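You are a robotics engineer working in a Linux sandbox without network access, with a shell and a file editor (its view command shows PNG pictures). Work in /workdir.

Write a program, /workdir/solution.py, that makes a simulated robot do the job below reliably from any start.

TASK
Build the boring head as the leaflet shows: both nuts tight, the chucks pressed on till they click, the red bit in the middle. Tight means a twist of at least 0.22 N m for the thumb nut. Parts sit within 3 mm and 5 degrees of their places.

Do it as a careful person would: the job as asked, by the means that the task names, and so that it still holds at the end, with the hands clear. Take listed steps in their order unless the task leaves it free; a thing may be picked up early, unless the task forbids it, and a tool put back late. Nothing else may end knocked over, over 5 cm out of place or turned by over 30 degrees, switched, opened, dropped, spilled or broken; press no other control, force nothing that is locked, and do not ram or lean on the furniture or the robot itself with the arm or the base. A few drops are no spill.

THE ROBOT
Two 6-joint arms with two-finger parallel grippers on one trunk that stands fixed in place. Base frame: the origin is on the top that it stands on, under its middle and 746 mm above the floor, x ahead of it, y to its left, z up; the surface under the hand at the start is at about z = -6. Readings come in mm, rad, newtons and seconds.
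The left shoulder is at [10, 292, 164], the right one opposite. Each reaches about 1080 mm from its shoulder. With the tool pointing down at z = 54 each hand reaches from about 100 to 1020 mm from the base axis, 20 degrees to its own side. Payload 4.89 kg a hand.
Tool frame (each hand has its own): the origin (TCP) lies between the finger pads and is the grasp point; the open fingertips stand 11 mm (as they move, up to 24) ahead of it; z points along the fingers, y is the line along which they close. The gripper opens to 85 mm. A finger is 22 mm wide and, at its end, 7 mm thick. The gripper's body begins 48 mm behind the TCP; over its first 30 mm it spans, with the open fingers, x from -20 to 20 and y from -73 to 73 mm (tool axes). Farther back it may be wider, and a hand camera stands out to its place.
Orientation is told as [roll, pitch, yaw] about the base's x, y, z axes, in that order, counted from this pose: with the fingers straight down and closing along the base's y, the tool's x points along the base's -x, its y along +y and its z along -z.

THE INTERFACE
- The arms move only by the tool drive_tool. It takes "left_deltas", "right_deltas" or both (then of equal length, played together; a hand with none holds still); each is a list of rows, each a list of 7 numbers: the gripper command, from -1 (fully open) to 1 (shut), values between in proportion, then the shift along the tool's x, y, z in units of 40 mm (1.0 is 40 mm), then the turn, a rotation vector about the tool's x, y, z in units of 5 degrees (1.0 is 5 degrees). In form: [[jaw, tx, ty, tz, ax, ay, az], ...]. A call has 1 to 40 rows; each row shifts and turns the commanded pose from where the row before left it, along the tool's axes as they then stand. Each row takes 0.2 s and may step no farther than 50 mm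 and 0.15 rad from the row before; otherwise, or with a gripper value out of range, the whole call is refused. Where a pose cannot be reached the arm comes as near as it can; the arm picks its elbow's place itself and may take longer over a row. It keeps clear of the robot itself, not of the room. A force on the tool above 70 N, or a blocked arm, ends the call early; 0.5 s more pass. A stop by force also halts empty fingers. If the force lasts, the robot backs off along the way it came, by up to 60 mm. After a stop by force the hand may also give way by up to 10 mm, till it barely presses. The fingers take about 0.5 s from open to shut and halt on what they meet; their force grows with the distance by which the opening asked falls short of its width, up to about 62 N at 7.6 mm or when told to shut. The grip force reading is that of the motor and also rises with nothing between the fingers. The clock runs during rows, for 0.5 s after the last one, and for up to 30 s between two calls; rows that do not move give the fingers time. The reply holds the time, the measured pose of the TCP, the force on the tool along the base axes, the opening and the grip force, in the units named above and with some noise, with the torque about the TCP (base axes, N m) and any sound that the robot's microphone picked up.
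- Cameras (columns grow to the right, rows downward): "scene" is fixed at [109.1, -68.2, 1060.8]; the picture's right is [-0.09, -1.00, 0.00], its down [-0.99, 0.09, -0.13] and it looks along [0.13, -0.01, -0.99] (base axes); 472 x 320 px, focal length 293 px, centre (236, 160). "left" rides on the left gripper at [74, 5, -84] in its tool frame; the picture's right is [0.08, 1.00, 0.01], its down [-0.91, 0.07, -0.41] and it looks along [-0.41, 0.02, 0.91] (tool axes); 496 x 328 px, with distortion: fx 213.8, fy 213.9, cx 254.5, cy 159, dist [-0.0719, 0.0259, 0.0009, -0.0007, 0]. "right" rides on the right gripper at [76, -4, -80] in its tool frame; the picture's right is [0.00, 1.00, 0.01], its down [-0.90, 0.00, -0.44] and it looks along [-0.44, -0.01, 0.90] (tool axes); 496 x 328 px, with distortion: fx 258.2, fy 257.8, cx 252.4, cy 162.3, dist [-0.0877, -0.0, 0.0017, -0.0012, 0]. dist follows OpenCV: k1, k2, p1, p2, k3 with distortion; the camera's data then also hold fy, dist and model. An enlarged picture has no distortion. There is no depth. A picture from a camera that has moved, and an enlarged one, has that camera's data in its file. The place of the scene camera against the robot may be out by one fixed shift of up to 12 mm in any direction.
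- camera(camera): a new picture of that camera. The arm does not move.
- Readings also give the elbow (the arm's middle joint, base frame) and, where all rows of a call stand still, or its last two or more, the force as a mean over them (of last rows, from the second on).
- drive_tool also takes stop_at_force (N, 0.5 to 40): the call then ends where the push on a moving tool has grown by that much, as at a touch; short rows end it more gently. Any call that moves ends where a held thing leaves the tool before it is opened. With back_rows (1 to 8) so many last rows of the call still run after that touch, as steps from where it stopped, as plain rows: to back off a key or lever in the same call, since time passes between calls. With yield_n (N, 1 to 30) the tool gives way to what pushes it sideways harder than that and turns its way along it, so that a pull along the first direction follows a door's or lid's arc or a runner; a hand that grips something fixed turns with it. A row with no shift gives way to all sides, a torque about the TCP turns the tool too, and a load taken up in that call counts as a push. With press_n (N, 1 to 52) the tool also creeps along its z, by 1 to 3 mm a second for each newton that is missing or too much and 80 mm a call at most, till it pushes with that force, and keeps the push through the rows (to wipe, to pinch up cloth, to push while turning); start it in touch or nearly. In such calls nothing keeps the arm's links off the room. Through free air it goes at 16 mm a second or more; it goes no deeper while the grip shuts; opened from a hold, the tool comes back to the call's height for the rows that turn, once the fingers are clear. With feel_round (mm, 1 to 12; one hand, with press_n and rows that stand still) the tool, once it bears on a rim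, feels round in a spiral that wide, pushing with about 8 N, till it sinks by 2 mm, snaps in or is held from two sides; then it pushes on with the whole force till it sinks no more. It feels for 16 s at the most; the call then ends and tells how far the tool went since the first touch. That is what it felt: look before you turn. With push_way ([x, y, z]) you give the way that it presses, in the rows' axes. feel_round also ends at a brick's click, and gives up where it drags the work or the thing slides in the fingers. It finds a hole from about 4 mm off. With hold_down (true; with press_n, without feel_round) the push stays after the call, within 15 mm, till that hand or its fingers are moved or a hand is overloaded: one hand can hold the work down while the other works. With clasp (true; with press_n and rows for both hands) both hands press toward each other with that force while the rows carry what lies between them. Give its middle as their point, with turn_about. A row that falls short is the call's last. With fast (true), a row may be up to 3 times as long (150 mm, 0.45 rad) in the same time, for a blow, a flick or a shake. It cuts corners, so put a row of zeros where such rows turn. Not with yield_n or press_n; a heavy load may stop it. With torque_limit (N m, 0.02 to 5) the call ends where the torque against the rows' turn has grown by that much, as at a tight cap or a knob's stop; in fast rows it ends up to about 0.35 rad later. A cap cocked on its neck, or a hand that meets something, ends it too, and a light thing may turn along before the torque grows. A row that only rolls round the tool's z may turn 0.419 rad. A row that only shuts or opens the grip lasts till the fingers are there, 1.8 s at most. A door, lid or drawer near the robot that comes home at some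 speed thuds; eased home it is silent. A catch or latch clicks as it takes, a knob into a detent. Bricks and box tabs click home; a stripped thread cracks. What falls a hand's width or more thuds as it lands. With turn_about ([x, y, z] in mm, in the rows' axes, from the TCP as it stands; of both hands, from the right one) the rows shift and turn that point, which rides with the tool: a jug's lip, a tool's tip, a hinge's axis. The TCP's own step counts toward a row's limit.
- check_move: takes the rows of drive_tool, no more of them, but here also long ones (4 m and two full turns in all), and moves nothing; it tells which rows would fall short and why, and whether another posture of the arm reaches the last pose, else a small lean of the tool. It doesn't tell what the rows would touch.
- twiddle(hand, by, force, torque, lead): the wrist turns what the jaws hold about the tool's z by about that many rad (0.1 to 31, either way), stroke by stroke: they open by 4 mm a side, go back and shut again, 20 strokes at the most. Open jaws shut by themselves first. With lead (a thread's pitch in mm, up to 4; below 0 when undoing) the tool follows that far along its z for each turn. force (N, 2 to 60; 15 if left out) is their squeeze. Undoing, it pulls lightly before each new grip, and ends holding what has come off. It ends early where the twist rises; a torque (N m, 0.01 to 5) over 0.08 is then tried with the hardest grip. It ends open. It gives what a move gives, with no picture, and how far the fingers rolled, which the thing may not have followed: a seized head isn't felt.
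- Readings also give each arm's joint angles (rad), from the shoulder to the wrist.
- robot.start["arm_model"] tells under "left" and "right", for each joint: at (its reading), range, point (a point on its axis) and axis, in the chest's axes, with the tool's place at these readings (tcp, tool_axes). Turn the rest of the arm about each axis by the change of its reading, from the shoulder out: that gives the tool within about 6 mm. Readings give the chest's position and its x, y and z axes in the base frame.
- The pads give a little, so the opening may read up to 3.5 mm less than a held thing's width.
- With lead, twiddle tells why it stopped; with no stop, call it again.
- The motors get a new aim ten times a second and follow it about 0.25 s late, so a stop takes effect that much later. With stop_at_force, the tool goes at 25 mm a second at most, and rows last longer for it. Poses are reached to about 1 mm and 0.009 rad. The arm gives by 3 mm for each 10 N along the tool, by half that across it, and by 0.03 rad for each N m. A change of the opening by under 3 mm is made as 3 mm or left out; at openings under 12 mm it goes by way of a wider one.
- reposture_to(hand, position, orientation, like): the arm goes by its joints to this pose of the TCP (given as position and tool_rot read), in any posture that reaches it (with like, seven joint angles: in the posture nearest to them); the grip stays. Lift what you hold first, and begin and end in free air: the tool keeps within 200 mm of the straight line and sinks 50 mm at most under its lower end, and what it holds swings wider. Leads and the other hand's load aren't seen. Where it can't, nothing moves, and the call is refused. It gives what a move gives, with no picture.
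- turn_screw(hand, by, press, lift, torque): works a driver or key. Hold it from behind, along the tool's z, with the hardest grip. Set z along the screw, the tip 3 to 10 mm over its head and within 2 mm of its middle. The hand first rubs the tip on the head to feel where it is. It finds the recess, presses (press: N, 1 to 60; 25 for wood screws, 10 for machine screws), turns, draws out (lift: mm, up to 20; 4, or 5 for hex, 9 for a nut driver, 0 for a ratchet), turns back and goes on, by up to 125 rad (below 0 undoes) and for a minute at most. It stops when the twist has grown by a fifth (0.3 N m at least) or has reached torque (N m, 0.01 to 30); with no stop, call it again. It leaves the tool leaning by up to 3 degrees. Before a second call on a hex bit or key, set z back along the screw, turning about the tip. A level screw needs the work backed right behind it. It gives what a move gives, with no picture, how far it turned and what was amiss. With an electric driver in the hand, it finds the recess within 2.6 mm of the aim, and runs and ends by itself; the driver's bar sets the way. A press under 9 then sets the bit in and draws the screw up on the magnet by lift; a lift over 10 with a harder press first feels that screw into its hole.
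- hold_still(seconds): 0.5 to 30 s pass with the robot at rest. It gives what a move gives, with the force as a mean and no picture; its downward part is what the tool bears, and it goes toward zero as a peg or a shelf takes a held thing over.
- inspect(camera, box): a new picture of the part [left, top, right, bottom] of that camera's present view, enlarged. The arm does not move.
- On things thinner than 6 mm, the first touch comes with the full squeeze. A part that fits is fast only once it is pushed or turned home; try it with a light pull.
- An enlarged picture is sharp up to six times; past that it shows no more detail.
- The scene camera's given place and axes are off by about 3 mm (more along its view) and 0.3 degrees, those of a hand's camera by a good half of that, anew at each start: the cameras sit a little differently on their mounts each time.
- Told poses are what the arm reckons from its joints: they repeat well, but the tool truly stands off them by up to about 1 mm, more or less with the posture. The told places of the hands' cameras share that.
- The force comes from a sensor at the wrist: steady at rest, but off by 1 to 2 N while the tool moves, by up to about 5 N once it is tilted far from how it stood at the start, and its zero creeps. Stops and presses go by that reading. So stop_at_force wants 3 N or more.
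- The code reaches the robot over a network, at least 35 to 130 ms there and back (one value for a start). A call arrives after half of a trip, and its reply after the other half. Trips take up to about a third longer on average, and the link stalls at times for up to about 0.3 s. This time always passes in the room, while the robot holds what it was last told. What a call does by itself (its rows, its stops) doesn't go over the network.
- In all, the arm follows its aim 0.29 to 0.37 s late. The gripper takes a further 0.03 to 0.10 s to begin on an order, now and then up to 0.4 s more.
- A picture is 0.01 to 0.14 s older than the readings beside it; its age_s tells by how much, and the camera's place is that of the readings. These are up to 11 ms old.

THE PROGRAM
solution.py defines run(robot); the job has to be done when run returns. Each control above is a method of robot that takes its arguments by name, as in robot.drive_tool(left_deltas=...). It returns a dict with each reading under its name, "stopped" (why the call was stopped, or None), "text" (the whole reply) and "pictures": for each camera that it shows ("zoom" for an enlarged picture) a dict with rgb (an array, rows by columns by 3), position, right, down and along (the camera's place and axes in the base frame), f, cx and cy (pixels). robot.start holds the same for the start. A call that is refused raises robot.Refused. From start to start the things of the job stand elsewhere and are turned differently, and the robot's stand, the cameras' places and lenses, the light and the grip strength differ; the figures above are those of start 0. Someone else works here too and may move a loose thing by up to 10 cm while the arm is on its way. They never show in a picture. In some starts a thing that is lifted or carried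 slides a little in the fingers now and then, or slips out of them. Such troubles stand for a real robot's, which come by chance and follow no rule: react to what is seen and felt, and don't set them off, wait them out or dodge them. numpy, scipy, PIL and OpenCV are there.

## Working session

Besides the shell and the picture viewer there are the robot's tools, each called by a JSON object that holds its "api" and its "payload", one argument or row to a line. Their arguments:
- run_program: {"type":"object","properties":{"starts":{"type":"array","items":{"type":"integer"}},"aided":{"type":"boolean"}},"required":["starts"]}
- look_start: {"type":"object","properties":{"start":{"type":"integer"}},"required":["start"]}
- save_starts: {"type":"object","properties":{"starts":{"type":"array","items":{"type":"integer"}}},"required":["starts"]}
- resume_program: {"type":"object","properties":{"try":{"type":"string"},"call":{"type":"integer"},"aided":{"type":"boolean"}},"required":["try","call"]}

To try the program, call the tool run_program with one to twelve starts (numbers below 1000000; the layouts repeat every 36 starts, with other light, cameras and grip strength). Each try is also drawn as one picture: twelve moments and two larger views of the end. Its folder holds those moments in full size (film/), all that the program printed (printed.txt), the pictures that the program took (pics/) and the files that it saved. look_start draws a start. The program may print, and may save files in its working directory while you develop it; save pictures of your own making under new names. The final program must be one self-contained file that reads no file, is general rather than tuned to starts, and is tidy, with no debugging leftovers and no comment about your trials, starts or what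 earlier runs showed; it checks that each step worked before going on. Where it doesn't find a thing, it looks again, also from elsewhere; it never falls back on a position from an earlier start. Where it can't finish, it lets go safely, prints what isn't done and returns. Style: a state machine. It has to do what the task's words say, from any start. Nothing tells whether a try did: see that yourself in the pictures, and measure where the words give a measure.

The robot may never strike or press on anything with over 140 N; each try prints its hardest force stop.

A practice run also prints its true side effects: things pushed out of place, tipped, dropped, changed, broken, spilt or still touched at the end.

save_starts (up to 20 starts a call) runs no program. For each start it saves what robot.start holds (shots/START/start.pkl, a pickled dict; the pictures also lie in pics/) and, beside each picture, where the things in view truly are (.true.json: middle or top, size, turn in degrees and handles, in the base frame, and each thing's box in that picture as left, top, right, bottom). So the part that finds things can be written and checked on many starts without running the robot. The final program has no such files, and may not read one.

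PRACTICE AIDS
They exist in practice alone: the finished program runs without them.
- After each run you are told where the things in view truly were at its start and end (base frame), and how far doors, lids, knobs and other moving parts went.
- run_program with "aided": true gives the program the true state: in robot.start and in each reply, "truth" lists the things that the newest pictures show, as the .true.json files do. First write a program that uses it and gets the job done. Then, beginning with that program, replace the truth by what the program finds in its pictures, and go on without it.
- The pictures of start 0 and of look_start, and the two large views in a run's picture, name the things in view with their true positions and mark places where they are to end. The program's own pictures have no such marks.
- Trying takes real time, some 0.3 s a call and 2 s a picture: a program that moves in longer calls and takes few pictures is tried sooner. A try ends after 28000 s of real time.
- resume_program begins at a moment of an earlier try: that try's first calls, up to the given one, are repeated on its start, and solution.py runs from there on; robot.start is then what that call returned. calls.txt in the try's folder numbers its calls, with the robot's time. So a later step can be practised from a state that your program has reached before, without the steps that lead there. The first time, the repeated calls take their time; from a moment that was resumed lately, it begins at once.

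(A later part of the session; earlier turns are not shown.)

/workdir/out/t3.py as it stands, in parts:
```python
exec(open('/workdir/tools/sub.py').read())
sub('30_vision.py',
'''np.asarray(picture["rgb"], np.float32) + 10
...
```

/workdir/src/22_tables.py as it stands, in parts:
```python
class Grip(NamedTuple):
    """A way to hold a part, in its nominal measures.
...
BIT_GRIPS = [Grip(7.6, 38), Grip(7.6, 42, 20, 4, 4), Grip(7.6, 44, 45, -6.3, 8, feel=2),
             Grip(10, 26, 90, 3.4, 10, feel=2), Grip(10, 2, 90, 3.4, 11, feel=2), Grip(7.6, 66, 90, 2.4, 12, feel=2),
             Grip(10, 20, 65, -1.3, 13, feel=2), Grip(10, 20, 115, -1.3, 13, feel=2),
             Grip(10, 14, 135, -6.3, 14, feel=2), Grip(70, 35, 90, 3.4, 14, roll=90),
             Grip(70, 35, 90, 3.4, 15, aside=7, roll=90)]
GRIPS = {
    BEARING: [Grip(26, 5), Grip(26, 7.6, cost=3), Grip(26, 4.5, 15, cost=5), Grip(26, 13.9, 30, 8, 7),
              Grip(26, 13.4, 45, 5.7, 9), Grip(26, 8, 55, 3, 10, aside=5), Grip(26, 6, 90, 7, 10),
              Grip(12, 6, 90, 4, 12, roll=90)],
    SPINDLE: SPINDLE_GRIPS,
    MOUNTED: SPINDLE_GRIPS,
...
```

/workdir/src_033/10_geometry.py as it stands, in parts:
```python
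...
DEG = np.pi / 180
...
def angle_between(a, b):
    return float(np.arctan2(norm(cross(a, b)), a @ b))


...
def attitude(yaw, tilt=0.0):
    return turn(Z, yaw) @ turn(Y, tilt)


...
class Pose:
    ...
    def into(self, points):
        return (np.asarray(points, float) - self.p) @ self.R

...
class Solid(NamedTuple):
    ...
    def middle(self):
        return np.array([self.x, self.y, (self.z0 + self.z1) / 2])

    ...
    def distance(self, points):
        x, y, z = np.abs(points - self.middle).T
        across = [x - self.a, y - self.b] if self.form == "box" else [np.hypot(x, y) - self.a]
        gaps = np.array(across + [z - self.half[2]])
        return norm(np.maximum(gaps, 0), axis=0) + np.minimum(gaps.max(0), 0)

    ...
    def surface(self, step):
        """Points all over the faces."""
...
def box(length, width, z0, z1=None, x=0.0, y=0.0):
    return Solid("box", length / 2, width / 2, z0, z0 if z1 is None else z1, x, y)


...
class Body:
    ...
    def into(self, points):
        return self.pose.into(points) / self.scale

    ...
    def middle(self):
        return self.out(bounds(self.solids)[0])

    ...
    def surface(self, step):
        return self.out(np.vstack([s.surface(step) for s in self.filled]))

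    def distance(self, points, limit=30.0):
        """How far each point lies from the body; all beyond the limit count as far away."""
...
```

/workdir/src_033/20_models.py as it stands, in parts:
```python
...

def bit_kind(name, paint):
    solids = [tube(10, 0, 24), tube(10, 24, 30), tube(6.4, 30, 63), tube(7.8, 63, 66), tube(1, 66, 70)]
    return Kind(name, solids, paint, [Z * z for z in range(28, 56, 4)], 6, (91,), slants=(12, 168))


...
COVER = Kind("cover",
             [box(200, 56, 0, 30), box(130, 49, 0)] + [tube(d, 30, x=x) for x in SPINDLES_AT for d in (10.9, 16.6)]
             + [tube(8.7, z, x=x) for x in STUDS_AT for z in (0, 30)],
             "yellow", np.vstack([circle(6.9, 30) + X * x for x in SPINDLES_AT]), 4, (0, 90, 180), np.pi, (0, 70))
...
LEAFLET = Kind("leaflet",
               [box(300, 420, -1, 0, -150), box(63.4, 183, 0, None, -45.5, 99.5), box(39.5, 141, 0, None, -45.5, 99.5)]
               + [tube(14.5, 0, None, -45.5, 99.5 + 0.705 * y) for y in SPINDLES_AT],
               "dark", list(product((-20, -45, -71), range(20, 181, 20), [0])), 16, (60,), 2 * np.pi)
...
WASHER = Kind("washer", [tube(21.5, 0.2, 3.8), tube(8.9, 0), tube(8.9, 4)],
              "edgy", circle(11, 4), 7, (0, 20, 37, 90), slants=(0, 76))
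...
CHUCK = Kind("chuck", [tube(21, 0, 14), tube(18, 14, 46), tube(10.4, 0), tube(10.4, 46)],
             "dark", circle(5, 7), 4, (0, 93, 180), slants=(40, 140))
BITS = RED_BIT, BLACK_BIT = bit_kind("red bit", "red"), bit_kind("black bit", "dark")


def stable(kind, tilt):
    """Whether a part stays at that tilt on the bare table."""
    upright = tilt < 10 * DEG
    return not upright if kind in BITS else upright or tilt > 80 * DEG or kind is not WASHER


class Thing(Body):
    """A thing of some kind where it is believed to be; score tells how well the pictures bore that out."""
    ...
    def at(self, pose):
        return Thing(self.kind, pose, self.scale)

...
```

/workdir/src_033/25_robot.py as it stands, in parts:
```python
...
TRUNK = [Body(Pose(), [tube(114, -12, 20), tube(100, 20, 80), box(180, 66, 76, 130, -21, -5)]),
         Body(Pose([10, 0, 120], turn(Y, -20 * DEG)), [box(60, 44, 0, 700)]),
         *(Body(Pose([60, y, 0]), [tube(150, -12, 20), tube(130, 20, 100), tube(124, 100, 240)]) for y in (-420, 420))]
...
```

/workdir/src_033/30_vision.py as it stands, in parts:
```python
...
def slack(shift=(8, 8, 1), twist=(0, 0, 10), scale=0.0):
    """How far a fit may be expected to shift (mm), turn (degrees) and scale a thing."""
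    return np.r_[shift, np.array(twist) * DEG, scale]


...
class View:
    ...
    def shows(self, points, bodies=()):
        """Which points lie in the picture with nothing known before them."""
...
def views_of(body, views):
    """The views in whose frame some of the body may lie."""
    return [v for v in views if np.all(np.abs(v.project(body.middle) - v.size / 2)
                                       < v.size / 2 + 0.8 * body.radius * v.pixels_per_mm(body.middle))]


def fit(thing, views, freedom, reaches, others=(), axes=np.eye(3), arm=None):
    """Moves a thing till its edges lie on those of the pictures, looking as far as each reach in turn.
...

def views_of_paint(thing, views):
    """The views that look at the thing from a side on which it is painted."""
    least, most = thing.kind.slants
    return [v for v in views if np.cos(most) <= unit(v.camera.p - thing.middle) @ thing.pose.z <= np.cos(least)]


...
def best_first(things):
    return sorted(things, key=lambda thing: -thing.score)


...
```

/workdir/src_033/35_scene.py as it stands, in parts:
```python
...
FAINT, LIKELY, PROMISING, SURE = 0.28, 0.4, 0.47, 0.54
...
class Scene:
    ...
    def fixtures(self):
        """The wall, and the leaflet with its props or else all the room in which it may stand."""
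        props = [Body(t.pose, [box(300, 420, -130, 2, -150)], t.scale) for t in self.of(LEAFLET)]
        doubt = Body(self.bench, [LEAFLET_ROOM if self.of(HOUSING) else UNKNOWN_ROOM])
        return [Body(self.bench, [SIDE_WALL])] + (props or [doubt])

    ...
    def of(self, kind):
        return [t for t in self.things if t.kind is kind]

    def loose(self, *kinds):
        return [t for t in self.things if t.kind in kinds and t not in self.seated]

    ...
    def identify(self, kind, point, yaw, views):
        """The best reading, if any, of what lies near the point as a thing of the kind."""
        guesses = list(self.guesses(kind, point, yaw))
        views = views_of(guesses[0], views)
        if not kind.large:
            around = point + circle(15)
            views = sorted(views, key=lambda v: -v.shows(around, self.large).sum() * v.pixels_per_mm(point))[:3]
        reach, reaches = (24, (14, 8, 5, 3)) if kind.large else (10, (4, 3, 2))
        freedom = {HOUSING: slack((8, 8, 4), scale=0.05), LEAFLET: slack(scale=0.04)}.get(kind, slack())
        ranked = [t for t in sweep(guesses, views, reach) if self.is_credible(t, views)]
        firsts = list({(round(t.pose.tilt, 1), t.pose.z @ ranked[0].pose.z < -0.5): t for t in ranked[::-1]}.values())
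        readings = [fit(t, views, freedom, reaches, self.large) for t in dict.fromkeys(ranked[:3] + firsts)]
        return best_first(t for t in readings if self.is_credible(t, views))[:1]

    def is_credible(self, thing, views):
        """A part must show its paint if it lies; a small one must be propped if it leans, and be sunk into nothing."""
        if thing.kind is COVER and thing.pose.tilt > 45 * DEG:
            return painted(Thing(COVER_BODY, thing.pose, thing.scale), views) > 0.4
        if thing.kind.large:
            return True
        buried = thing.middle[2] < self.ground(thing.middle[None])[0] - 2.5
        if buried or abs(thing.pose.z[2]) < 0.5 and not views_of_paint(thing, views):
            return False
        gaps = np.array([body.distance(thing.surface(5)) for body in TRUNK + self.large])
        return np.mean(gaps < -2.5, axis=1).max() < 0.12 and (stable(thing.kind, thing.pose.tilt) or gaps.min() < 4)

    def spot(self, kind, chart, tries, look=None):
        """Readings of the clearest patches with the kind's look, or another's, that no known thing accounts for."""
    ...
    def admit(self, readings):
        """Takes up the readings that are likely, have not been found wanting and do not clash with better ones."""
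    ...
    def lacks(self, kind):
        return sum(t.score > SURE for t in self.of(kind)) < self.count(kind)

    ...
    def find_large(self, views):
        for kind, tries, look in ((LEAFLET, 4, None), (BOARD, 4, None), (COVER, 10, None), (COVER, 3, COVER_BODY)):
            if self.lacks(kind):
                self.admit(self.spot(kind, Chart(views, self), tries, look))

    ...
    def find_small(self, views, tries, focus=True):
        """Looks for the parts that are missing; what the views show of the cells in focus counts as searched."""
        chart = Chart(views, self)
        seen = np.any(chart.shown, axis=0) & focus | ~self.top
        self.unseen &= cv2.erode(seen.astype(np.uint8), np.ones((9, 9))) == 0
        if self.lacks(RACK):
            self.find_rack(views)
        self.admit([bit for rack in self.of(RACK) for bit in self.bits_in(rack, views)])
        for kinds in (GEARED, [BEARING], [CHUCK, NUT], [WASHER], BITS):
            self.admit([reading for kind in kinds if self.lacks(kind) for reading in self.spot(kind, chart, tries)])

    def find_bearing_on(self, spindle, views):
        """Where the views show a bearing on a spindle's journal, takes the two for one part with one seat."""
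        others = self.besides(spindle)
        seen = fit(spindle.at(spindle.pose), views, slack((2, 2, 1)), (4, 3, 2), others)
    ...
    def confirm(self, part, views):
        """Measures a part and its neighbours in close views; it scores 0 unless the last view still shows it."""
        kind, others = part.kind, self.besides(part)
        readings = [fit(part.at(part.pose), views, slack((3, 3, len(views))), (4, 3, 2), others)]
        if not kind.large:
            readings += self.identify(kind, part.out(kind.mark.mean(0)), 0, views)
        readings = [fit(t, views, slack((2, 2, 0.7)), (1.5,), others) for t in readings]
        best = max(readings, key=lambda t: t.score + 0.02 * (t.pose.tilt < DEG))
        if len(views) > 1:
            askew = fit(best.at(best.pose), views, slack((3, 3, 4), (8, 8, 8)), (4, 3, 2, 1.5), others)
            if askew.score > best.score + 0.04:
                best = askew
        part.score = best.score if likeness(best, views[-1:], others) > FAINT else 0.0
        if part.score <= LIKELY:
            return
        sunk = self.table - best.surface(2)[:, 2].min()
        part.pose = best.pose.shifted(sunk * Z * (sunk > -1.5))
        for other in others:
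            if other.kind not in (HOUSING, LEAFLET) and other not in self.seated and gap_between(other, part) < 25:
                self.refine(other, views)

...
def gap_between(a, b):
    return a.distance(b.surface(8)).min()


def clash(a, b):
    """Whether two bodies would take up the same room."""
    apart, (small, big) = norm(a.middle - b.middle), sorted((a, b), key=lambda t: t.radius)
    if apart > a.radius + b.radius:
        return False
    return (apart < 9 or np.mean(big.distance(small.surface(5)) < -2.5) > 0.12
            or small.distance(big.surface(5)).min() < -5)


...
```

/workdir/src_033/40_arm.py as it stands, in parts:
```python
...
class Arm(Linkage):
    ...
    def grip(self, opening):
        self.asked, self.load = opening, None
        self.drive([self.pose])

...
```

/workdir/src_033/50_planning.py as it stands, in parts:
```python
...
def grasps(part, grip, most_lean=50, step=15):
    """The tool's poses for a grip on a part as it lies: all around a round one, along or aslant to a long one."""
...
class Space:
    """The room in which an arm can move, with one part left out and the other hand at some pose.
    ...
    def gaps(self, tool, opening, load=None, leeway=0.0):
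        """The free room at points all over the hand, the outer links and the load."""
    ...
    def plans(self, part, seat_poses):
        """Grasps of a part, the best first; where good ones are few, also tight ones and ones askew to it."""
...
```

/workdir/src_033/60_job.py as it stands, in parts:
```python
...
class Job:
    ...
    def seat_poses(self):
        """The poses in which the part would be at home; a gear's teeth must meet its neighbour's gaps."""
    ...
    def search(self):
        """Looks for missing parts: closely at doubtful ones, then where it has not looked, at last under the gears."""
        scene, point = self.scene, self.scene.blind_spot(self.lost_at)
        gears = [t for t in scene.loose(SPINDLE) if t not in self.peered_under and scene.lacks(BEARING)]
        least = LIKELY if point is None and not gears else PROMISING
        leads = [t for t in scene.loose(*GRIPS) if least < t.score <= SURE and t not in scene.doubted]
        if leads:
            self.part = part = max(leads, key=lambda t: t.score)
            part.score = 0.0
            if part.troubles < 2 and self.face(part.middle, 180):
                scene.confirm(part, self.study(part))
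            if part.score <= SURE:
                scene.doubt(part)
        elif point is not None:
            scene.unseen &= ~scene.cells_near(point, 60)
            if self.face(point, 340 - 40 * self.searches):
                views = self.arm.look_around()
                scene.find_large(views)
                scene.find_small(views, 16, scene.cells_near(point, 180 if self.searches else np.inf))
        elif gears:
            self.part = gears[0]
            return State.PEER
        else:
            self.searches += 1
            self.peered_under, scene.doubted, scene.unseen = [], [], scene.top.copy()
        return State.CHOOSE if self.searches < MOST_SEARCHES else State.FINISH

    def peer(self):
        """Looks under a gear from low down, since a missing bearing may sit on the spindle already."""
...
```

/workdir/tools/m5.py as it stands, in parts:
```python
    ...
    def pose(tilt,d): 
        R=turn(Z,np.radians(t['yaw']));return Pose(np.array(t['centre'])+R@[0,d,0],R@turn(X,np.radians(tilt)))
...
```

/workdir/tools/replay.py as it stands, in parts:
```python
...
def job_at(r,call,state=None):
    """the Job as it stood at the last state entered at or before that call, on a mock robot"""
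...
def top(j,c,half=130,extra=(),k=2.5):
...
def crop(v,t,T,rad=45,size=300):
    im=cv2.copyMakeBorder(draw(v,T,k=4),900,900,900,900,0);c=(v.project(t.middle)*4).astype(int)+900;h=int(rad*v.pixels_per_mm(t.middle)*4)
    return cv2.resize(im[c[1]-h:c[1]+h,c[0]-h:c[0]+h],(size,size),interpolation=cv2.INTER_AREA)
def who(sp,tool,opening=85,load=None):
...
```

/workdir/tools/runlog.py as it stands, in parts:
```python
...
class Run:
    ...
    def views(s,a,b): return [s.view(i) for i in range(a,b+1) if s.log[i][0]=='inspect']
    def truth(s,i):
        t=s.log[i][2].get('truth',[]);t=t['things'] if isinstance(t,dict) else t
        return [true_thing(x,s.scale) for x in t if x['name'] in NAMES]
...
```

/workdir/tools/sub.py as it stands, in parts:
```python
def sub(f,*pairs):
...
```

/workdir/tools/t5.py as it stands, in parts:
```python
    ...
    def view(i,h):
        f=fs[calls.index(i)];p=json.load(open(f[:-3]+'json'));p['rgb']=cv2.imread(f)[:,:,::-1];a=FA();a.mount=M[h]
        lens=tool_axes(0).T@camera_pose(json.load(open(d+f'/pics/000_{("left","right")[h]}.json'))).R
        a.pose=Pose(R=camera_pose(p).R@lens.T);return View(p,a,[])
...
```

View /workdir/out/peers.png

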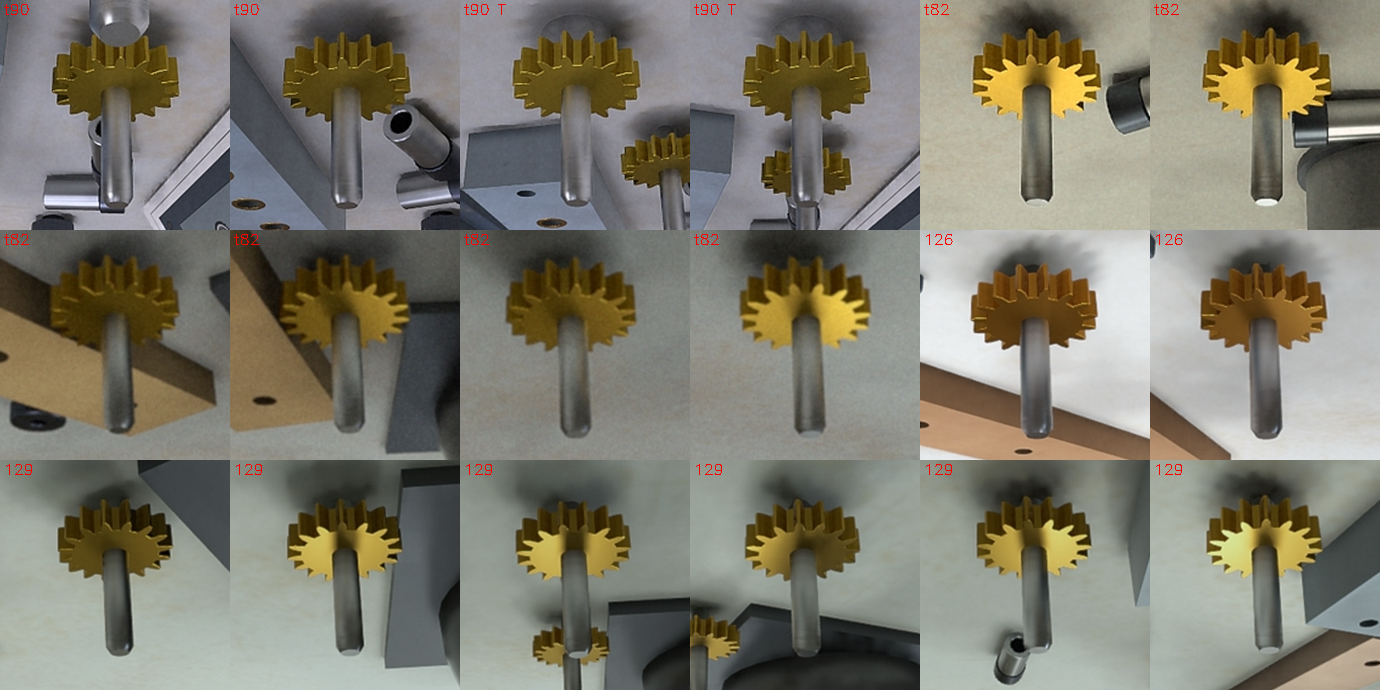

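```bash
cd /workdir; cat runs/033_start129/printed.txt | cut -c1-190 | grep -v "found  LACKS\|>SEARCH\|^$\|plans " | sed -n 14,75p
```

```text
   fit calibrate cover 0.82 [394.2  99.9   6.4] t0 y91 moved [-0.   1.7  0.2]
   found housing 1.00 [281.8  47.8  29.3] t0 y88; leaflet 0.61 [618.2 -11.1 127.7] t60 y175; board 0.82 [339.3 316.    1.6] t0 y88; cover 0.82 [394.2  99.9   6.4] t0 y91; rack 1.00 [ 323.9 -
   mount [-0.9  0.9  0.8  2.   1.5 -0.3] offset [-0.5  0.4  0. ] s 0.9248 [281.8  47.8  -7.6]
   found chuck 0.64 [480.1 -69.5  13.7] t180 y-60 LACKS []
176s #109 >EXAMINE r bearing
   confirm bearing 0.80 [471.8 -65.1  -2.1] t0 y-0 moved [ 0.1  0.2 -0.7] TRUE[1.2 0.1 0.1] t0
190s #115 >APPROACH r bearing
   confirm bearing 0.00 [471.8 -65.1  -2.1] t0 y-0 moved [0. 0. 0.] TRUE[1.2 0.1 0.1] t0
DOUBT:  bearing 0.00 [471.8 -65.1  -2.1] t0 y-0
   found black bit 0.71 [ 322.1 -307.8   28.9] t0 y-0; black bit 0.71 [ 323.  -270.5   28.9] t0 y0; red bit 0.69 [ 324.3 -233.5   28.8] t0 y-0 LACKS ['bearing']
386s #290 >EXAMINE l bearing
   confirm bearing 0.81 [469.    6.5  -2.1] t0 y-0 moved [-0.1  0.1  0. ] TRUE[1.  0.5 0.1] t0
398s #296 >APPROACH l bearing
   confirm bearing 0.81 [469.1   6.5  -2.1] t0 y-0 moved [0.1 0.  0. ] TRUE[0.9 0.5 0.1] t0
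   PLAN 2 (26, 5, 0, 0) o38 lean0 skew0
403s #301 >PICK l bearing
  #302 dr stop_5 p[469.2   6.6  21.5] F[0 0 0] o38.5  
DROPPED: bearing 0.81 [469.1   6.9  69.7] t1 y-0
PICK: let go
412s #307 >RECOVER l bearing
415s #310 >EXAMINE l bearing
   confirm bearing 0.84 [456.7  13.2  -2.1] t0 y-0 moved [-12.4   6.3  -0.1] TRUE[ 1.3 -0.2  0.1] t0
432s #318 >APPROACH r bearing
   confirm bearing 0.82 [456.7  13.3  -2.1] t0 y-0 moved [-0.   0.1  0. ] TRUE[ 1.3 -0.3  0.1] t0
   PLAN 2 (26, 5, 0, 0) o38 lean0 skew0
438s #323 >PICK r bearing
  #324 dr stop_5 p[457.1  12.6  21.7] F[0 0 0] o38.1  
445s #328 >INSERT r bearing
  #332 dr stop_7 p[281.   10.5  45.4] F[0 0 0] o23.4 TOUCH 
  #333 dr press22 p[281.3  10.8  44.2] F[ 0  0 22] o23.4  
   foot-home bearing [0.1 0.6 0.2]
458s #335 >FASTEN r bearing
  #339 dr stop_4 p[280.7  10.6  49.6] F[0 0 0] o0.0 TOUCH 
  #341 dr press52 p[280.7  10.5  49.4] F[ 1  2 51] o0.0  
   touch -0.05
471s #343 >CHECK r bearing
   fit check bearing 0.80 [280.8  11.   20.1] t0 y29 moved [-0.   0.2  0. ]
The bearing at -37 mm is seated.
   checked TRUE[1.2 0.2 0.9] t0
473s #346 >EXAMINE r bearing
   confirm bearing 0.80 [ 229.7 -138.1   -2.1] t0 y0 moved [0.6 0.2 0.4] TRUE[1.3 0.1 0.1] t0
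478s #352 >APPROACH r bearing
   confirm bearing 0.81 [ 229.6 -138.1   -2.1] t0 y0 moved [-0.  0.  0.] TRUE[1.4 0.1 0.1] t0
   PLAN 2 (26, 5, 0, 0) o38 lean0 skew0
484s #357 >PICK r bearing
  #358 dr stop_5 p[ 230.  -139.1   21. ] F[0 0 0] o38.5  
491s #362 >INSERT r bearing
DROPPED: bearing 0.81 [ 358.  -120.8   70.5] t0 y-54
INSERT: let go
496s #365 >RECOVER r bearing
499s #368 >EXAMINE r bearing
   confirm bearing 0.00 [ 358.  -120.8   -2. ] t0 y-54 moved [0. 0. 0.] TRUE[ 50.  -66.2   7. ] t90
DOUBT:  bearing 0.00 [ 358.  -120.8   -2. ] t0 y-54
   found black bit 0.71 [ 321.7 -307.4   28.8] t0 y-0 LACKS ['bearing']
544s #396 >PEER r spindle
   fit find_bearing_on spindle 0.71 [179.6 341.4  22.2] t0 y11 moved [-0.1  0.1 -0.2]
   fit find_bearing_on bearing's wall 0.33 [179.4 341.6  -0.8] t0 y11 moved [-0.2  0.2  0.5]
567s #406 >PEER l spindle
   fit find_bearing_on spindle 0.71 [174.7 239.7  21.8] t0 y20 moved [ 0.5  0.9 -0.1]
   fit find_bearing_on bearing's wall 0.21 [174.2 239.8  -1.3] t0 y20 moved [-0.5  0.   0.5]
573s #414 >PEER l spindle
   fit find_bearing_on spindle 0.72 [459.5 155.   21.9] t0 y15 moved [ 0.3 -0.3 -0.9]
```

```bash
cd /workdir; for s in 120 124; do echo == $s; n=$(grep -n "is seated" runs/033_start$s/printed.txt | tail -1 | cut -d: -f1); tail -n +$n runs/033_start$s/printed.txt | cut -c1-170 | grep -v "found  LACKS\|>SEARCH\|^$" | head -48; done
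```

```text
== 120
The black bit at -43 mm is seated.
   checked TRUE[ 0.7  0.4 -0.9] t0
2426s #1222 >EXAMINE r red bit
   plans 31 0.8s 5.7 (7.6, 42, 20, 4) o22 True
   plans 16 0.4s 5.3 (7.6, 42, 20, 4) o22 True
   confirm red bit 0.68 [ 270.9 -367.7   35.8] t0 y0 moved [-0.1  0.2  1.2] TRUE[ 0.1 -0.3 -1.8] t0
2434s #1228 >APPROACH r red bit
   plans 16 0.4s 5.2 (7.6, 42, 20, 4) o22 True
   confirm red bit 0.68 [ 270.8 -367.6   36. ] t0 y0 moved [-0.   0.1  0.2] TRUE[ 0.2 -0.4 -2. ] t0
   plans 16 0.4s 5.1 (7.6, 42, 20, 4) o22 True
   PLAN 5 (7.6, 42, 20, 4) o22 lean20 skew0
2440s #1233 >PICK r red bit
  #1234 dr stop_5 p[ 274.8 -361.9   61.9] F[ 2 -2  1] o22.0  
DROPPED: red bit 0.68 [ 269.8 -367.5  102.6] t0 y-0
PICK: let go
2448s #1239 >RECOVER r red bit
2451s #1242 >EXAMINE r red bit
   plans 35 1.2s 5.7 (7.6, 42, 20, 4) o22 True
   plans 16 0.4s 1.2 (7.6, 38, 0, 0) o22 True
   confirm red bit 0.47 [ 272.2 -367.4   50.9] t0 y1 moved [ 2.4  0.2 -0.3] TRUE[ -0.2  -0.6 -16.9] t0
DOUBT:  red bit 0.47 [ 272.2 -367.4   50.9] t0 y1
   found red bit 0.58 [ 271.  -367.4   34.5] t0 y0; black bit 0.54 [ 279.8 -326.7   34.5] t0 y0 LACKS []
2489s #1260 >EXAMINE r red bit
   plans 28 1.1s 5.9 (7.6, 42, 20, 4) o22 True
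   plans 13 0.4s 5.2 (7.6, 42, 20, 4) o22 True
   confirm red bit 0.64 [ 271.4 -367.9   35.6] t0 y-0 moved [ 0.4 -0.5  1.1] TRUE[ 0.6 -0.1 -1.6] t0
2496s #1266 >APPROACH r red bit
   plans 15 0.4s 5.2 (7.6, 42, 20, 4) o22 True
   confirm red bit 0.65 [ 271.4 -367.8   35.6] t0 y0 moved [0.  0.1 0. ] TRUE[ 0.6 -0.2 -1.6] t0
   plans 15 0.4s 5.1 (7.6, 42, 20, 4) o22 True
   PLAN 5 (7.6, 42, 20, 4) o22 lean20 skew0
2500s #1271 >PICK r red bit
  #1272 dr stop_5 p[ 278.2 -371.3   61.3] F[-1  1  0] o22.0  
2507s #1276 >INSERT r red bit
  #1278 dr  p[ 352.8 -157.4  197.1] F[0 0 0] o0.0 the held thing left the tool ['heard: thud']
INSERT: the red bit has slipped from the fingers
2510s #1278 >RECOVER r red bit
2512s #1281 >EXAMINE r red bit
   plans 16 0.5s 1.7 (7.6, 38, 0, 0) o22 True
   plans 16 0.5s 1.4 (7.6, 38, 0, 0) o22 True
   confirm red bit 0.00 [ 345.6 -156.6   30.3] t1 y22 moved [0. 0. 0.] TRUE[  3.4 -46.4  -0.3] t0
DOUBT:  red bit 0.00 [ 345.6 -156.6   30.3] t1 y22
   found red bit 0.70 [ 271.3 -366.6   34.6] t0 y0 LACKS []
2565s #1339 >EXAMINE r red bit
   plans 28 1.1s 5.9 (7.6, 42, 20, 4) o22 True
   plans 13 0.4s 5.2 (7.6, 42, 20, 4) o22 True
   confirm red bit 0.00 [ 271.3 -366.6   34.6] t0 y0 moved [0. 0. 0.] 
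DOUBT:  red bit 0.00 [ 271.3 -366.6   34.6] t0 y0
== 124
The red bit at +0 mm is seated.
   checked TRUE[1.2 0.5 0.6] t0
1987s #929 >EXAMINE r black bit
   plans 0 5.2s
   plans 0 3.8s
   confirm black bit 0.57 [ 466.4 -223.8   -3.3] t91 y-97 moved [ 1.  -0.2  0. ] TRUE[-1.4 -1.2  0.3] t90
2008s #935 >APPROACH r black bit
   plans 0 4.5s
APPROACH: the right hand has no way to take the black bit
2008s #935 >RECOVER r black bit
2015s #938 >EXAMINE r black bit
   plans 0 4.7s
   plans 0 3.8s
   confirm black bit 0.65 [ 465.3 -223.8   -3.3] t91 y-96 moved [-1.1 -0.   0. ] TRUE[-0.3 -1.2  0.3] t90
2044s #947 >APPROACH l black bit
   plans 0 4.8s
APPROACH: the left hand has no way to take the black bit
2044s #947 >RECOVER l black bit
DOUBT:  black bit 0.65 [ 465.3 -223.8   -3.3] t91 y-96
   found black bit 0.55 [ 271.4 -284.5   30.7] t0 y-0 LACKS []
2151s #1036 >EXAMINE r black bit
   plans 32 1.2s 5.7 (7.6, 42, 20, 4) o22 True
   plans 16 0.4s 1.3 (7.6, 38, 0, 0) o22 True
   confirm black bit 0.00 [ 271.4 -284.5   30.7] t0 y-0 moved [0. 0. 0.] TRUE[ -6.4 242.5  87.3] t0
DOUBT:  black bit 0.00 [ 271.4 -284.5   30.7] t0 y-0
   found black bit 0.45 [255.6  40.3  56.4] t91 y-84 LACKS ['black bit']
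   found black bit 0.62 [ 464.9 -223.1   -3.2] t91 y-97 LACKS []
2169s #1054 >EXAMINE r black bit
   plans 0 5.0s
   plans 0 3.8s
   confirm black bit 0.58 [ 466.  -223.8   -1.3] t91 y-96 moved [ 1.1 -0.7  1.9] TRUE[-1.  -1.2 -1.7] t90
2194s #1060 >APPROACH r black bit
   plans 0 3.6s
APPROACH: the right hand has no way to take the black bit
2194s #1060 >RECOVER r black bit
2200s #1063 >EXAMINE r black bit
   plans 0 5.4s
   plans 0 4.0s
   confirm black bit 0.67 [ 465.2 -223.7   -3.3] t91 y-97 moved [-0.8  0.1 -1.9] TRUE[-0.2 -1.3  0.3] t90
2230s #1072 >APPROACH l black bit
   plans 0 5.1s
APPROACH: the left hand has no way to take the black bit
2230s #1072 >RECOVER l black bit
2238s #1075 >EXAMINE l black bit
   plans 0 5.2s
   plans 0 3.8s
   confirm black bit 0.57 [ 466.2 -223.8   -3.3] t91 y-96 moved [ 1.  -0.1  0. ] TRUE[-1.2 -1.2  0.3] t90
2269s #1083 >APPROACH r black bit
```

```bash
cd /workdir; export OMP_NUM_THREADS=1 OPENBLAS_NUM_THREADS=1; grep -h -A4 "bit has slipped\|DROPPED: .* bit" runs/0[23]*/printed.txt | grep -c slipped; cat > /tmp/a.py <<'EOF'
exec(open('/workdir/tools/replay.py').read())
ims=[]
r=Run('033_start129');j=job_at(r,115,'APPROACH')
for v in r.views(104,121):
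    if views_of(j.part,[v]) : ims.append(crop(v,j.part,[t for t in j.scene.things if norm(t.middle-j.part.middle)<40],45,300))
ims=ims[-4:]
r=Run('033_start124');j=job_at(r,935,'APPROACH')
ims.append(cv2.resize(top(j,j.part.middle),(300,300)))
ims.append(crop(r.view(935),j.part,[],70,300))
r=Run('033_start120');j=job_at(r,1339)
b=Thing(RED_BIT,Pose([349,-203,r.table]),r.scale)
V=[v for v in r.views(1281,1339) if v.shows(b.middle[None])[0]]
print([v.i for v in V])
for v in V[:6]: ims.append(crop(v,b,[],70,300))
ims+=[ims[0]*0]*(-len(ims)%4)
cv2.imwrite('/workdir/out/a.png',np.vstack([np.hstack(ims[i:i+4]) for i in range(0,len(ims),4)]))
EOF
python3 /tmp/a.py; n=$(grep -n "is seated" runs/033_start123/printed.txt | tail -1 | cut -d: -f1); tail -n +$n runs/033_start123/printed.txt | cut -c1-170 | grep -v "found  LACKS\|>SEARCH\|^$" | head -60
```

```text
8
[1286, 1289, 1294, 1300, 1301, 1306, 1307, 1315, 1318, 1319, 1325, 1338]
The spindle at -39 mm is seated.
   checked TRUE[0.7 0.4 0.2] t0
701s #429 >EXAMINE l cover
   plans 6 0.1s 1.5 (56, 8, 0, 0) o69 True
   plans 6 0.1s 1.5 (56, 8, 0, 0) o69 True
   confirm cover 0.88 [ 443.4 -166.6   13.7] t0 y102 moved [ 0.8  0.5 -0.3] TRUE[ 0.6  0.6 -0.7] t0
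717s #437 >APPROACH r cover
   plans 6 0.1s 1.5 (56, 8, 0, 0) o69 True
   confirm cover 0.87 [ 443.5 -166.5   13.7] t0 y102 moved [0.1 0.  0. ] TRUE[ 0.5  0.5 -0.7] t0
   plans 6 0.1s 1.1 (56, 8, 0, 0) o69 True
   PLAN 1 (56, 8, 0, 0) o69 lean0 skew0
723s #442 >PICK r cover
  #443 dr stop_5 p[ 443.7 -165.4   26.1] F[1 0 0] o69.2  
732s #447 >INSERT r cover
DROPPED: cover 0.87 [288.4 -68.2 121. ] t0 y90
INSERT: let go
735s #450 >RECOVER r cover
738s #453 >EXAMINE r cover
   plans 6 0.2s 1.7 (56, 8, 0, 0) o69 True
   plans 6 0.2s 1.2 (56, 8, 0, 0) o69 True
   confirm cover 0.34 [288.4 -67.4  43.9] t0 y90 moved [0. 0. 0.] TRUE[ 87.6 -16.6 -21.9] t5
DOUBT:  cover 0.34 [288.4 -67.4  43.9] t0 y90
   found black bit 0.72 [ 337.5 -349.    37.5] t0 y0 LACKS ['cover']
   found black bit 0.73 [ 338.1 -347.8   37.4] t0 y-0 LACKS ['cover']
   confirm cover 0.49 [381.7 -46.7  23.6] t6 y80 moved [ 3.4 -2.   8.8] TRUE[ -5.7 -37.3  -1.6] t5
DOUBT:  cover 0.49 [381.7 -46.7  23.6] t6 y80
   confirm cover 0.49 [381.7 -46.6  23.6] t6 y80 moved [-0.   0.1  0. ] TRUE[ -5.7 -37.4  -1.6] t5
DOUBT:  cover 0.49 [381.7 -46.6  23.6] t6 y80
   found black bit 0.73 [ 337.6 -348.5   37.5] t0 y-0 LACKS ['cover']
   found black bit 0.69 [ 338.3 -386.7   37.5] t0 y-0 LACKS ['cover']
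   found red bit 0.71 [ 337.4 -425.5   37.4] t0 y-0; black bit 0.71 [ 337.2 -386.2   37.4] t0 y-0 LACKS ['cover']
   found black bit 0.73 [ 338.6 -347.7   37.4] t0 y-0; black bit 0.71 [ 338.6 -386.8   37.4] t0 y0 LACKS ['cover']
   found red bit 0.72 [ 338.8 -425.3   37.5] t0 y-0 LACKS ['cover']
1430s #868 >EXAMINE r cover
   plans 0 0.1s
   plans 0 0.1s
   confirm cover 0.00 [ 144.8 -437.8   26.3] t90 y90 moved [0. 0. 0.] TRUE[231.2 353.8  -4.3] t5
DOUBT:  cover 0.00 [ 144.8 -437.8   26.3] t90 y90
1497s #908 >EXAMINE l cover
   plans 6 0.3s 78.6 (30, 15, 90, -22) o43 False
   plans 0 0.1s
   confirm cover 0.00 [-31.8 450.6  27.4] t90 y90 moved [0. 0. 0.] TRUE[ 407.8 -534.6   -5.4] t5
DOUBT:  cover 0.00 [-31.8 450.6  27.4] t90 y90
1536s #934 >EXAMINE l cover
   plans 6 0.3s 56.7 (30, 15, 90, -22) o43 False
   plans 0 0.1s
   confirm cover 0.00 [-56.7 458.8  26.4] t90 y90 moved [0. 0. 0.] TRUE[ 432.7 -542.8   -4.4] t5
DOUBT:  cover 0.00 [-56.7 458.8  26.4] t90 y90
1578s #960 >EXAMINE l cover
   plans 0 0.1s
   plans 0 0.1s
   confirm cover 0.00 [ 30.7 530.4  26.3] t90 y-0 moved [0. 0. 0.] TRUE[ 345.3 -614.4   -4.3] t5
DOUBT:  cover 0.00 [ 30.7 530.4  26.3] t90 y-0
1590s #972 >EXAMINE l cover
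   plans 0 0.1s
   plans 0 0.1s
   confirm cover 0.00 [ 33.7 543.6  26.4] t90 y-0 moved [0. 0. 0.] TRUE[ 342.3 -627.6   -4.4] t5
DOUBT:  cover 0.00 [ 33.7 543.6  26.4] t90 y-0
1612s #990 >EXAMINE l cover
   plans 0 0.1s
```

View /workdir/out/a.png

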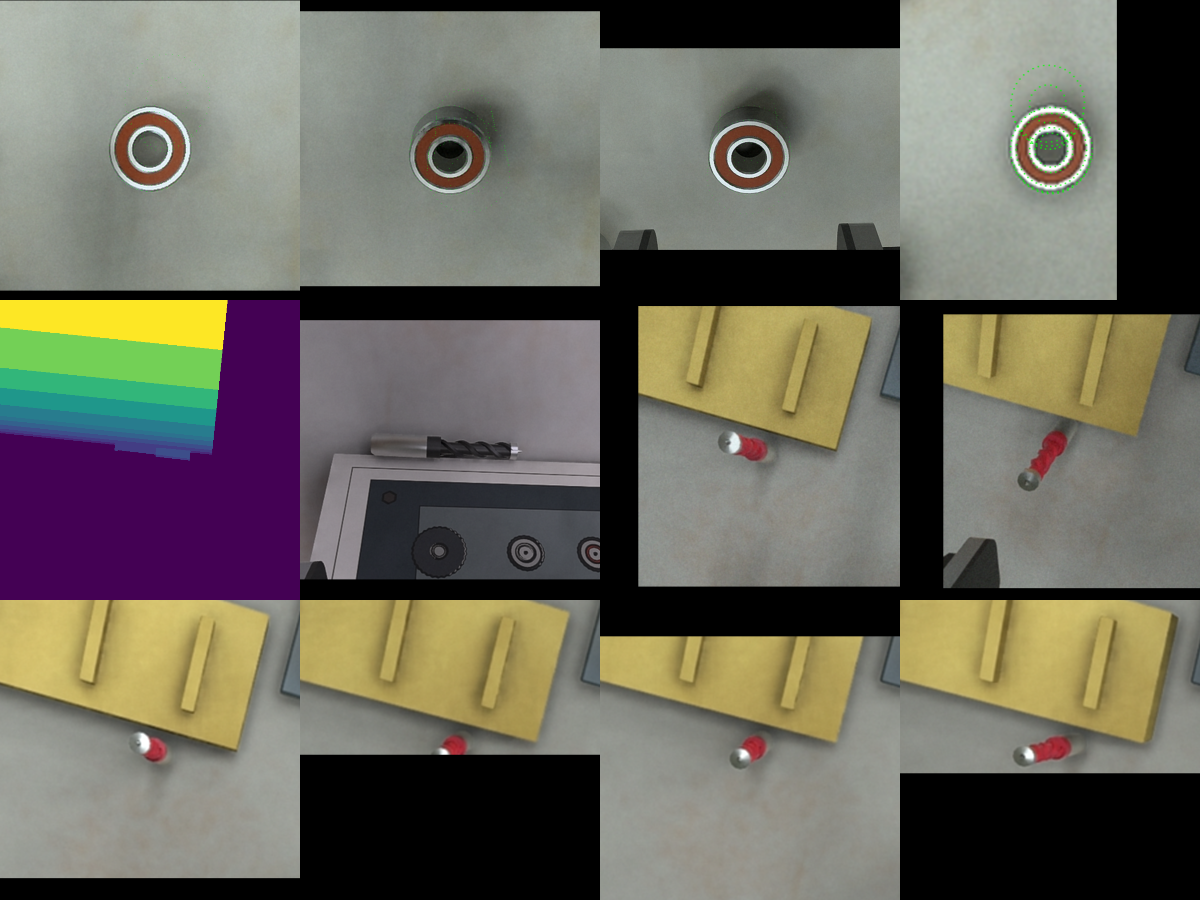

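```bash
cd /workdir; export OMP_NUM_THREADS=1 OPENBLAS_NUM_THREADS=1; cat > /tmp/a.py <<'EOF'
exec(open('/workdir/tools/replay.py').read())
ims=[]
r=Run('033_start124');j=job_at(r,935,'APPROACH');p=j.part;print('scale',r.scale,'table',r.table)
L=j.scene.of(LEAFLET)[0];print('leaflet',L.pose.p,L.scale,'bit in leaflet frame',L.into(p.middle),gap_between(j.scene.fixtures[1],p))
sp=Space(j.arms[1],j.scene,p,None,0)
for g in BIT_GRIPS[-2:]:
    for t in list(grasps(p,g,62,15)): print(g.aside,round(angle_between(t.z,-Z)/DEG),who(sp,t,70*r.scale),end='; ')
    print()
v=r.view(935);ims.append(crop(v,p,[L,p],70,400));v=r.view(932);ims.append(crop(v,p,[L,p],70,400))
r=Run('033_start123');j=job_at(r,460)
c=[t for t in r.truth(450) if t.kind is COVER] or [Thing(COVER,Pose([376,-84,7],attitude(80*DEG)),r.scale)]
c=c[0];print(c.middle,r.table)
V=[v for v in r.views(453,600) if v.shows(c.middle[None])[0]];print([v.i for v in V])
for v in V[:4]: ims.append(crop(v,c,[],130,400))
ims+=[ims[0]*0]*(-len(ims)%3)
cv2.imwrite('/workdir/out/a.png',np.vstack([np.hstack(ims[i:i+3]) for i in range(0,len(ims),3)]))
EOF
python3 /tmp/a.py; awk '{n[$2]++; if($6==99)b[$2]++} END{for(k in n)print k,n[k],b[k]+0}' out/mc2.txt; head -3 out/mc2.txt
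```

```text
scale 0.9952 table -8.2
leaflet [486.32 -60.92  -7.18] 1.036381967592336 bit in leaflet frame [ -1.68 158.29   4.65] -1.4653204564881597
0 1 (-41, 'body-12', 'hand'); 0 15 (-68, 'body-12', 'hand'); 0 30 (-67, 'body-12', 'hand'); 0 45 (-81, 'body-12', 'link5'); 0 60 (-91, 'body-12', 'link5'); 0 60 (-46, 'self/table', 'link5'); 0 45 (-6, 'self/table', 'hand'); 0 30 (-6, 'body-12', 'hand'); 0 15 (-7, 'body-12', 'hand'); 0 1 (-7, 'body-12', 'hand'); 0 15 (-31, 'body-12', 'hand'); 0 30 (-54, 'body-12', 'hand'); 0 45 (-81, 'body-12', 'link5'); 0 60 (-91, 'body-12', 'link5'); 0 60 (-46, 'self/table', 'link5'); 0 45 (-6, 'self/table', 'hand'); 0 30 (-6, 'body-12', 'hand'); 0 15 (-8, 'body-12', 'hand'); 
7 1 (-48, 'body-12', 'hand'); 7 1 (-35, 'body-12', 'hand'); 7 15 (-68, 'body-12', 'hand'); 7 15 (-66, 'body-12', 'hand'); 7 30 (-67, 'body-12', 'hand'); 7 30 (-68, 'body-12', 'hand'); 7 45 (-88, 'body-12', 'link5'); 7 45 (-74, 'body-12', 'link5'); 7 60 (-90, 'body-12', 'link5'); 7 60 (-92, 'body-12', 'link5'); 7 60 (-52, 'self/table', 'link5'); 7 60 (-40, 'self/table', 'link5'); 7 45 (-11, 'self/table', 'hand'); 7 45 (-6, 'body-12', 'hand'); 7 30 (-8, 'self/table', 'hand'); 7 30 (-10, 'body-12', 'hand'); 7 15 (-4, 'self/table', 'hand'); 7 15 (-12, 'body-12', 'hand'); 7 1 (-2, 'body-12', 'hand'); 7 1 (-12, 'body-12', 'hand'); 7 15 (-24, 'body-12', 'hand'); 7 15 (-38, 'body-12', 'hand'); 7 30 (-47, 'body-12', 'hand'); 7 30 (-61, 'body-12', 'hand'); 7 45 (-74, 'body-12', 'link5'); 7 45 (-88, 'body-12', 'link5'); 7 60 (-92, 'body-12', 'link5'); 7 60 (-90, 'body-12', 'link5'); 7 60 (-40, 'self/table', 'link5'); 7 60 (-52, 'self/table', 'link5'); 7 45 (-6, 'body-12', 'hand'); 7 45 (-11, 'self/table', 'hand'); 7 30 (-10, 'body-12', 'hand'); 7 30 (-8, 'self/table', 'hand');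 7 15 (-13, 'body-12', 'hand'); 7 15 (-4, 'self/table', 'hand'); 
[376.   -83.99  22.14] -1.0
[458, 461, 465, 475, 479, 485, 491, 497, 556, 559, 564, 567, 571, 576, 593]
027_start66 48 0
027_start57 108 1
027_start79 60 0
027_start32 60 2
027_start33 24 0
027_start34 72 0
027_start35 72 1
027_start63 46 2
027_start90 53 2
027_start64 24 0
027_start65 12 0
R 027_start79 301 spindle 0 1 119.0 -94.0 32.0 -77 | 351.39 116.29 -4.8 0.0 0.0 0.386
R 027_start79 139 bearing 0 19 -181.0 232.0 6.0 70 | 63.5 -248.99 -4.8 0.0 0.0 2.9595
R 027_start79 548 chuck 0 2 20.0 -78.0 23.0 106 | 351.71 11.82 -4.77 0.0035 0.0008 -2.7057
```

View /workdir/out/a.png

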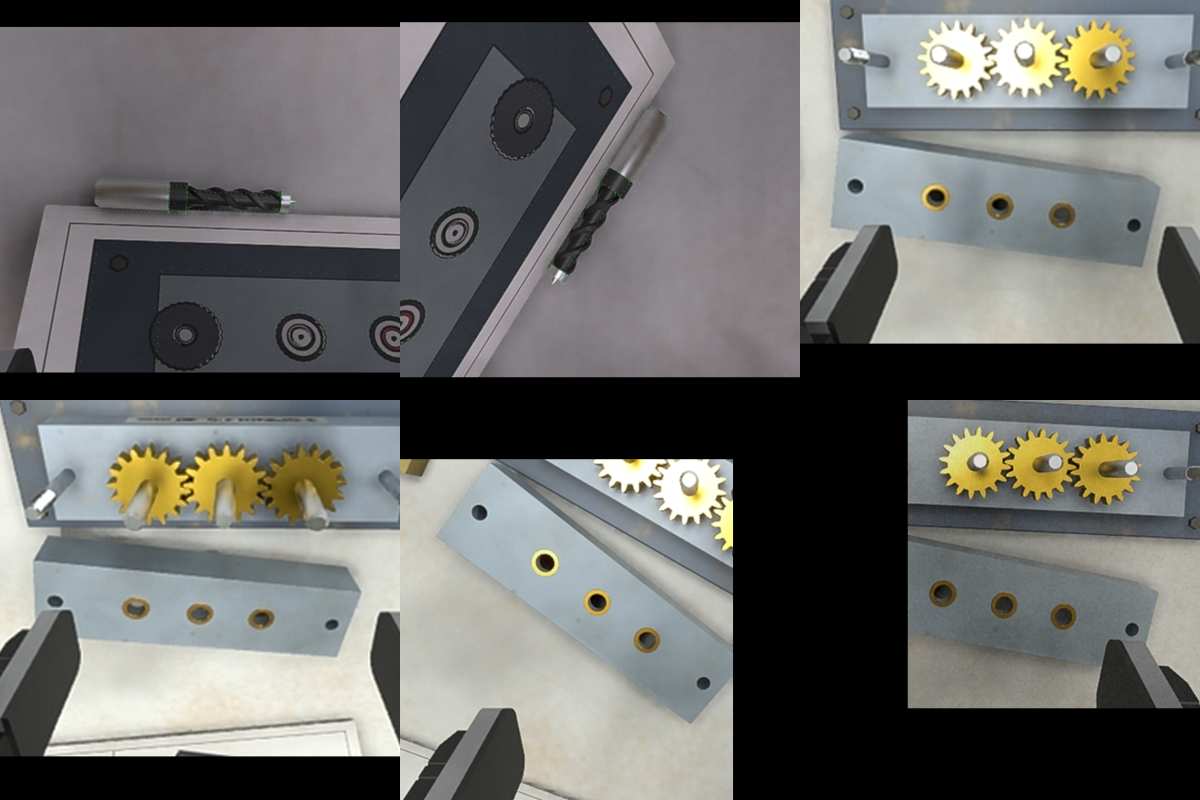

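```bash
cd /workdir; export OMP_NUM_THREADS=1 OPENBLAS_NUM_THREADS=1; cat > /tmp/e.py <<'EOF'
exec(open('/workdir/tools/sub.py').read())
sub('30_vision.py','''def views_of_paint(thing, views):''','''def level_or_askew(thing, views, others):
    """The reading as it is, unless one that may tilt and rise suits the pictures clearly better."""
    reaches = (8, 6) * thing.kind.large + (4, 3, 2, 1.5)
    askew = fit(thing.at(thing.pose), views, slack((3, 3, 4), (8, 8, 8)), reaches, others)
    return askew if askew.score > thing.score + 0.04 else thing


def views_of_paint(thing, views):''')
sub('35_scene.py','''            askew = fit(best.at(best.pose), views, slack((3, 3, 4), (8, 8, 8)), (4, 3, 2, 1.5), others)
            if askew.score > best.score + 0.04:
                best = askew
''','''            best = level_or_askew(best, views, others)
''','''        return best_first(t for t in readings if self.is_credible(t, views))[:1]''','''        if kind is COVER:
            readings = [level_or_askew(t, views, self.large) if t.score < SURE else t for t in readings]
        return best_first(t for t in readings if self.is_credible(t, views))[:1]''',
'''small.distance(big.surface(5)).min() < -5)''','''small.distance(big.surface(3)).min() < -4)''',
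'''box(300, 420, -130, 2, -150)''','''box(300, 420, -130, 0, -150)''',
'''and (stable(thing.kind, thing.pose.tilt) or gaps.min() < 4)''','''and (not leaning or gaps.min() < 4)''',
'''        gaps = np.array([body.distance(thing.surface(5)) for body in TRUNK + self.large])
''','''        gaps = np.array([body.distance(thing.surface(5)) for body in TRUNK + self.large])
        leaning = thing.kind is WASHER and not stable(WASHER, thing.pose.tilt)
''',
'''            self.admit([reading for kind in kinds if self.lacks(kind) for reading in self.spot(kind, chart, tries)])
''','''            self.admit([reading for kind in kinds if self.lacks(kind) for reading in self.spot(kind, chart, tries)])
        for kind, look in zip(BITS, STANDING_BITS):
            if self.lacks(kind):
                self.admit(self.spot(kind, chart, tries // 2, look))
''')
sub('20_models.py','''def bit_kind(name, paint):''','''def bit_kind(name, paint, rests=(91, 0)):''','''6, (91,), slants=(12, 168))''','''6, rests, slants=(12, 168))''',
'''bit_kind("black bit", "dark")
''','''bit_kind("black bit", "dark")
STANDING_BITS = [bit_kind(kind.name, kind.paint, (0,)) for kind in BITS]
''','''"""Whether a part stays at that tilt on the bare table."""''','''"""Whether a part can be trusted to stay at that tilt on the bare table."""''')
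sub('22_tables.py','''Grip(70, 35, 90, 3.4, 15, aside=7, roll=90)]''','''Grip(70, 35, 90, 3.4, 15, aside=7, roll=90), Grip(70, 35, 90, 2.6, 18, aside=8.5, roll=90)]''')
sub('60_job.py','''            self.peered_under, scene.doubted, scene.unseen = [], [], scene.top.copy()
''','''            self.peered_under, scene.doubted, scene.unseen = [], [], scene.top.copy()
            for part in scene.loose(*GRIPS):
                part.score = min(part.score, SURE)
''')
EOF
python3 /tmp/e.py; sh tools/build.sh; cat > /tmp/a.py <<'EOF'
exec(open('/workdir/tools/replay.py').read())
def T(t): return f"{t.kind.name} {t.score:.2f} {t.middle} t{t.pose.tilt/DEG:.0f} y{t.pose.yaw/DEG:.0f}"
def groups(r,a,b):
    V=[i for i in range(a,b) if r.log[i][0]=='inspect']
    return [r.views(i,i+3) for i in V if all(i+k in V for k in range(4))]
r=Run('033_start124');j=job_at(r,935,'APPROACH');p=j.part
P=Space(j.arms[1],j.scene).plans(p,j.seat_poses());print([(round(x.cost),x.grip.aside,x.opening) for x in P[:5]])
r=Run('033_start123');j=job_at(r,470)
for V in groups(r,461,500):
    j.scene.things=[t for t in j.scene.things if t.kind is not COVER];t0=time.time();j.scene.find_large(V);print(V[0].i,[T(t) for t in j.scene.of(COVER)],round(time.time()-t0,1))
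r=Run('033_start120');j=job_at(r,1295)
for V in groups(r,1289,1339):
    j.scene.things=[t for t in j.scene.things if t.kind is not RED_BIT];t0=time.time();j.scene.find_small(V,16);print(V[0].i,[T(t) for t in j.scene.of(RED_BIT)],round(time.time()-t0,1))
r=Run('033_start129');j=job_at(r,115,'APPROACH');print([(T(t),clash(t,j.part)) for t in j.scene.of(CHUCK)])
EOF
python3 /tmp/a.py
```

```text
2000 solution.py
[(45, 8.5, np.float64(83.66692532219383))]
464 [] 6.5
472 [] 6.2
478 ['cover 0.79 [374.68 -84.62  22.62] t5 y80'] 5.8
484 ['cover 0.54 [380.79 -45.93  18.29] t5 y80'] 3.2
490 ['cover 0.63 [373.41 -82.6   18.74] t175 y80'] 2.5
496 ['cover 0.73 [378.59 -40.82  14.17] t0 y76'] 2.5
1294 ['red bit 0.59 [ 347.98 -202.65   30.23] t0 y0'] 1.1
1300 ['red bit 0.53 [ 348.63 -202.58   30.13] t0 y0'] 1.7
1306 ['red bit 0.62 [ 348.49 -202.91   30.17] t0 y0'] 1.1
1312 ['red bit 0.55 [ 348.71 -201.86   30.13] t0 y-0'] 1.5
1318 ['red bit 0.65 [ 348.04 -202.52   30.29] t0 y-0'] 1.2
1324 ['red bit 0.62 [ 349.02 -202.52   30.21] t0 y-0'] 0.8
1330 [] 0.4
[('chuck 0.68 [476.8  300.26   2.08] t93 y76', False), ('chuck 0.68 [180.66  83.63   1.07] t93 y67', False), ('chuck 0.64 [480.14 -69.47  13.68] t180 y-60', np.True_)]
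```

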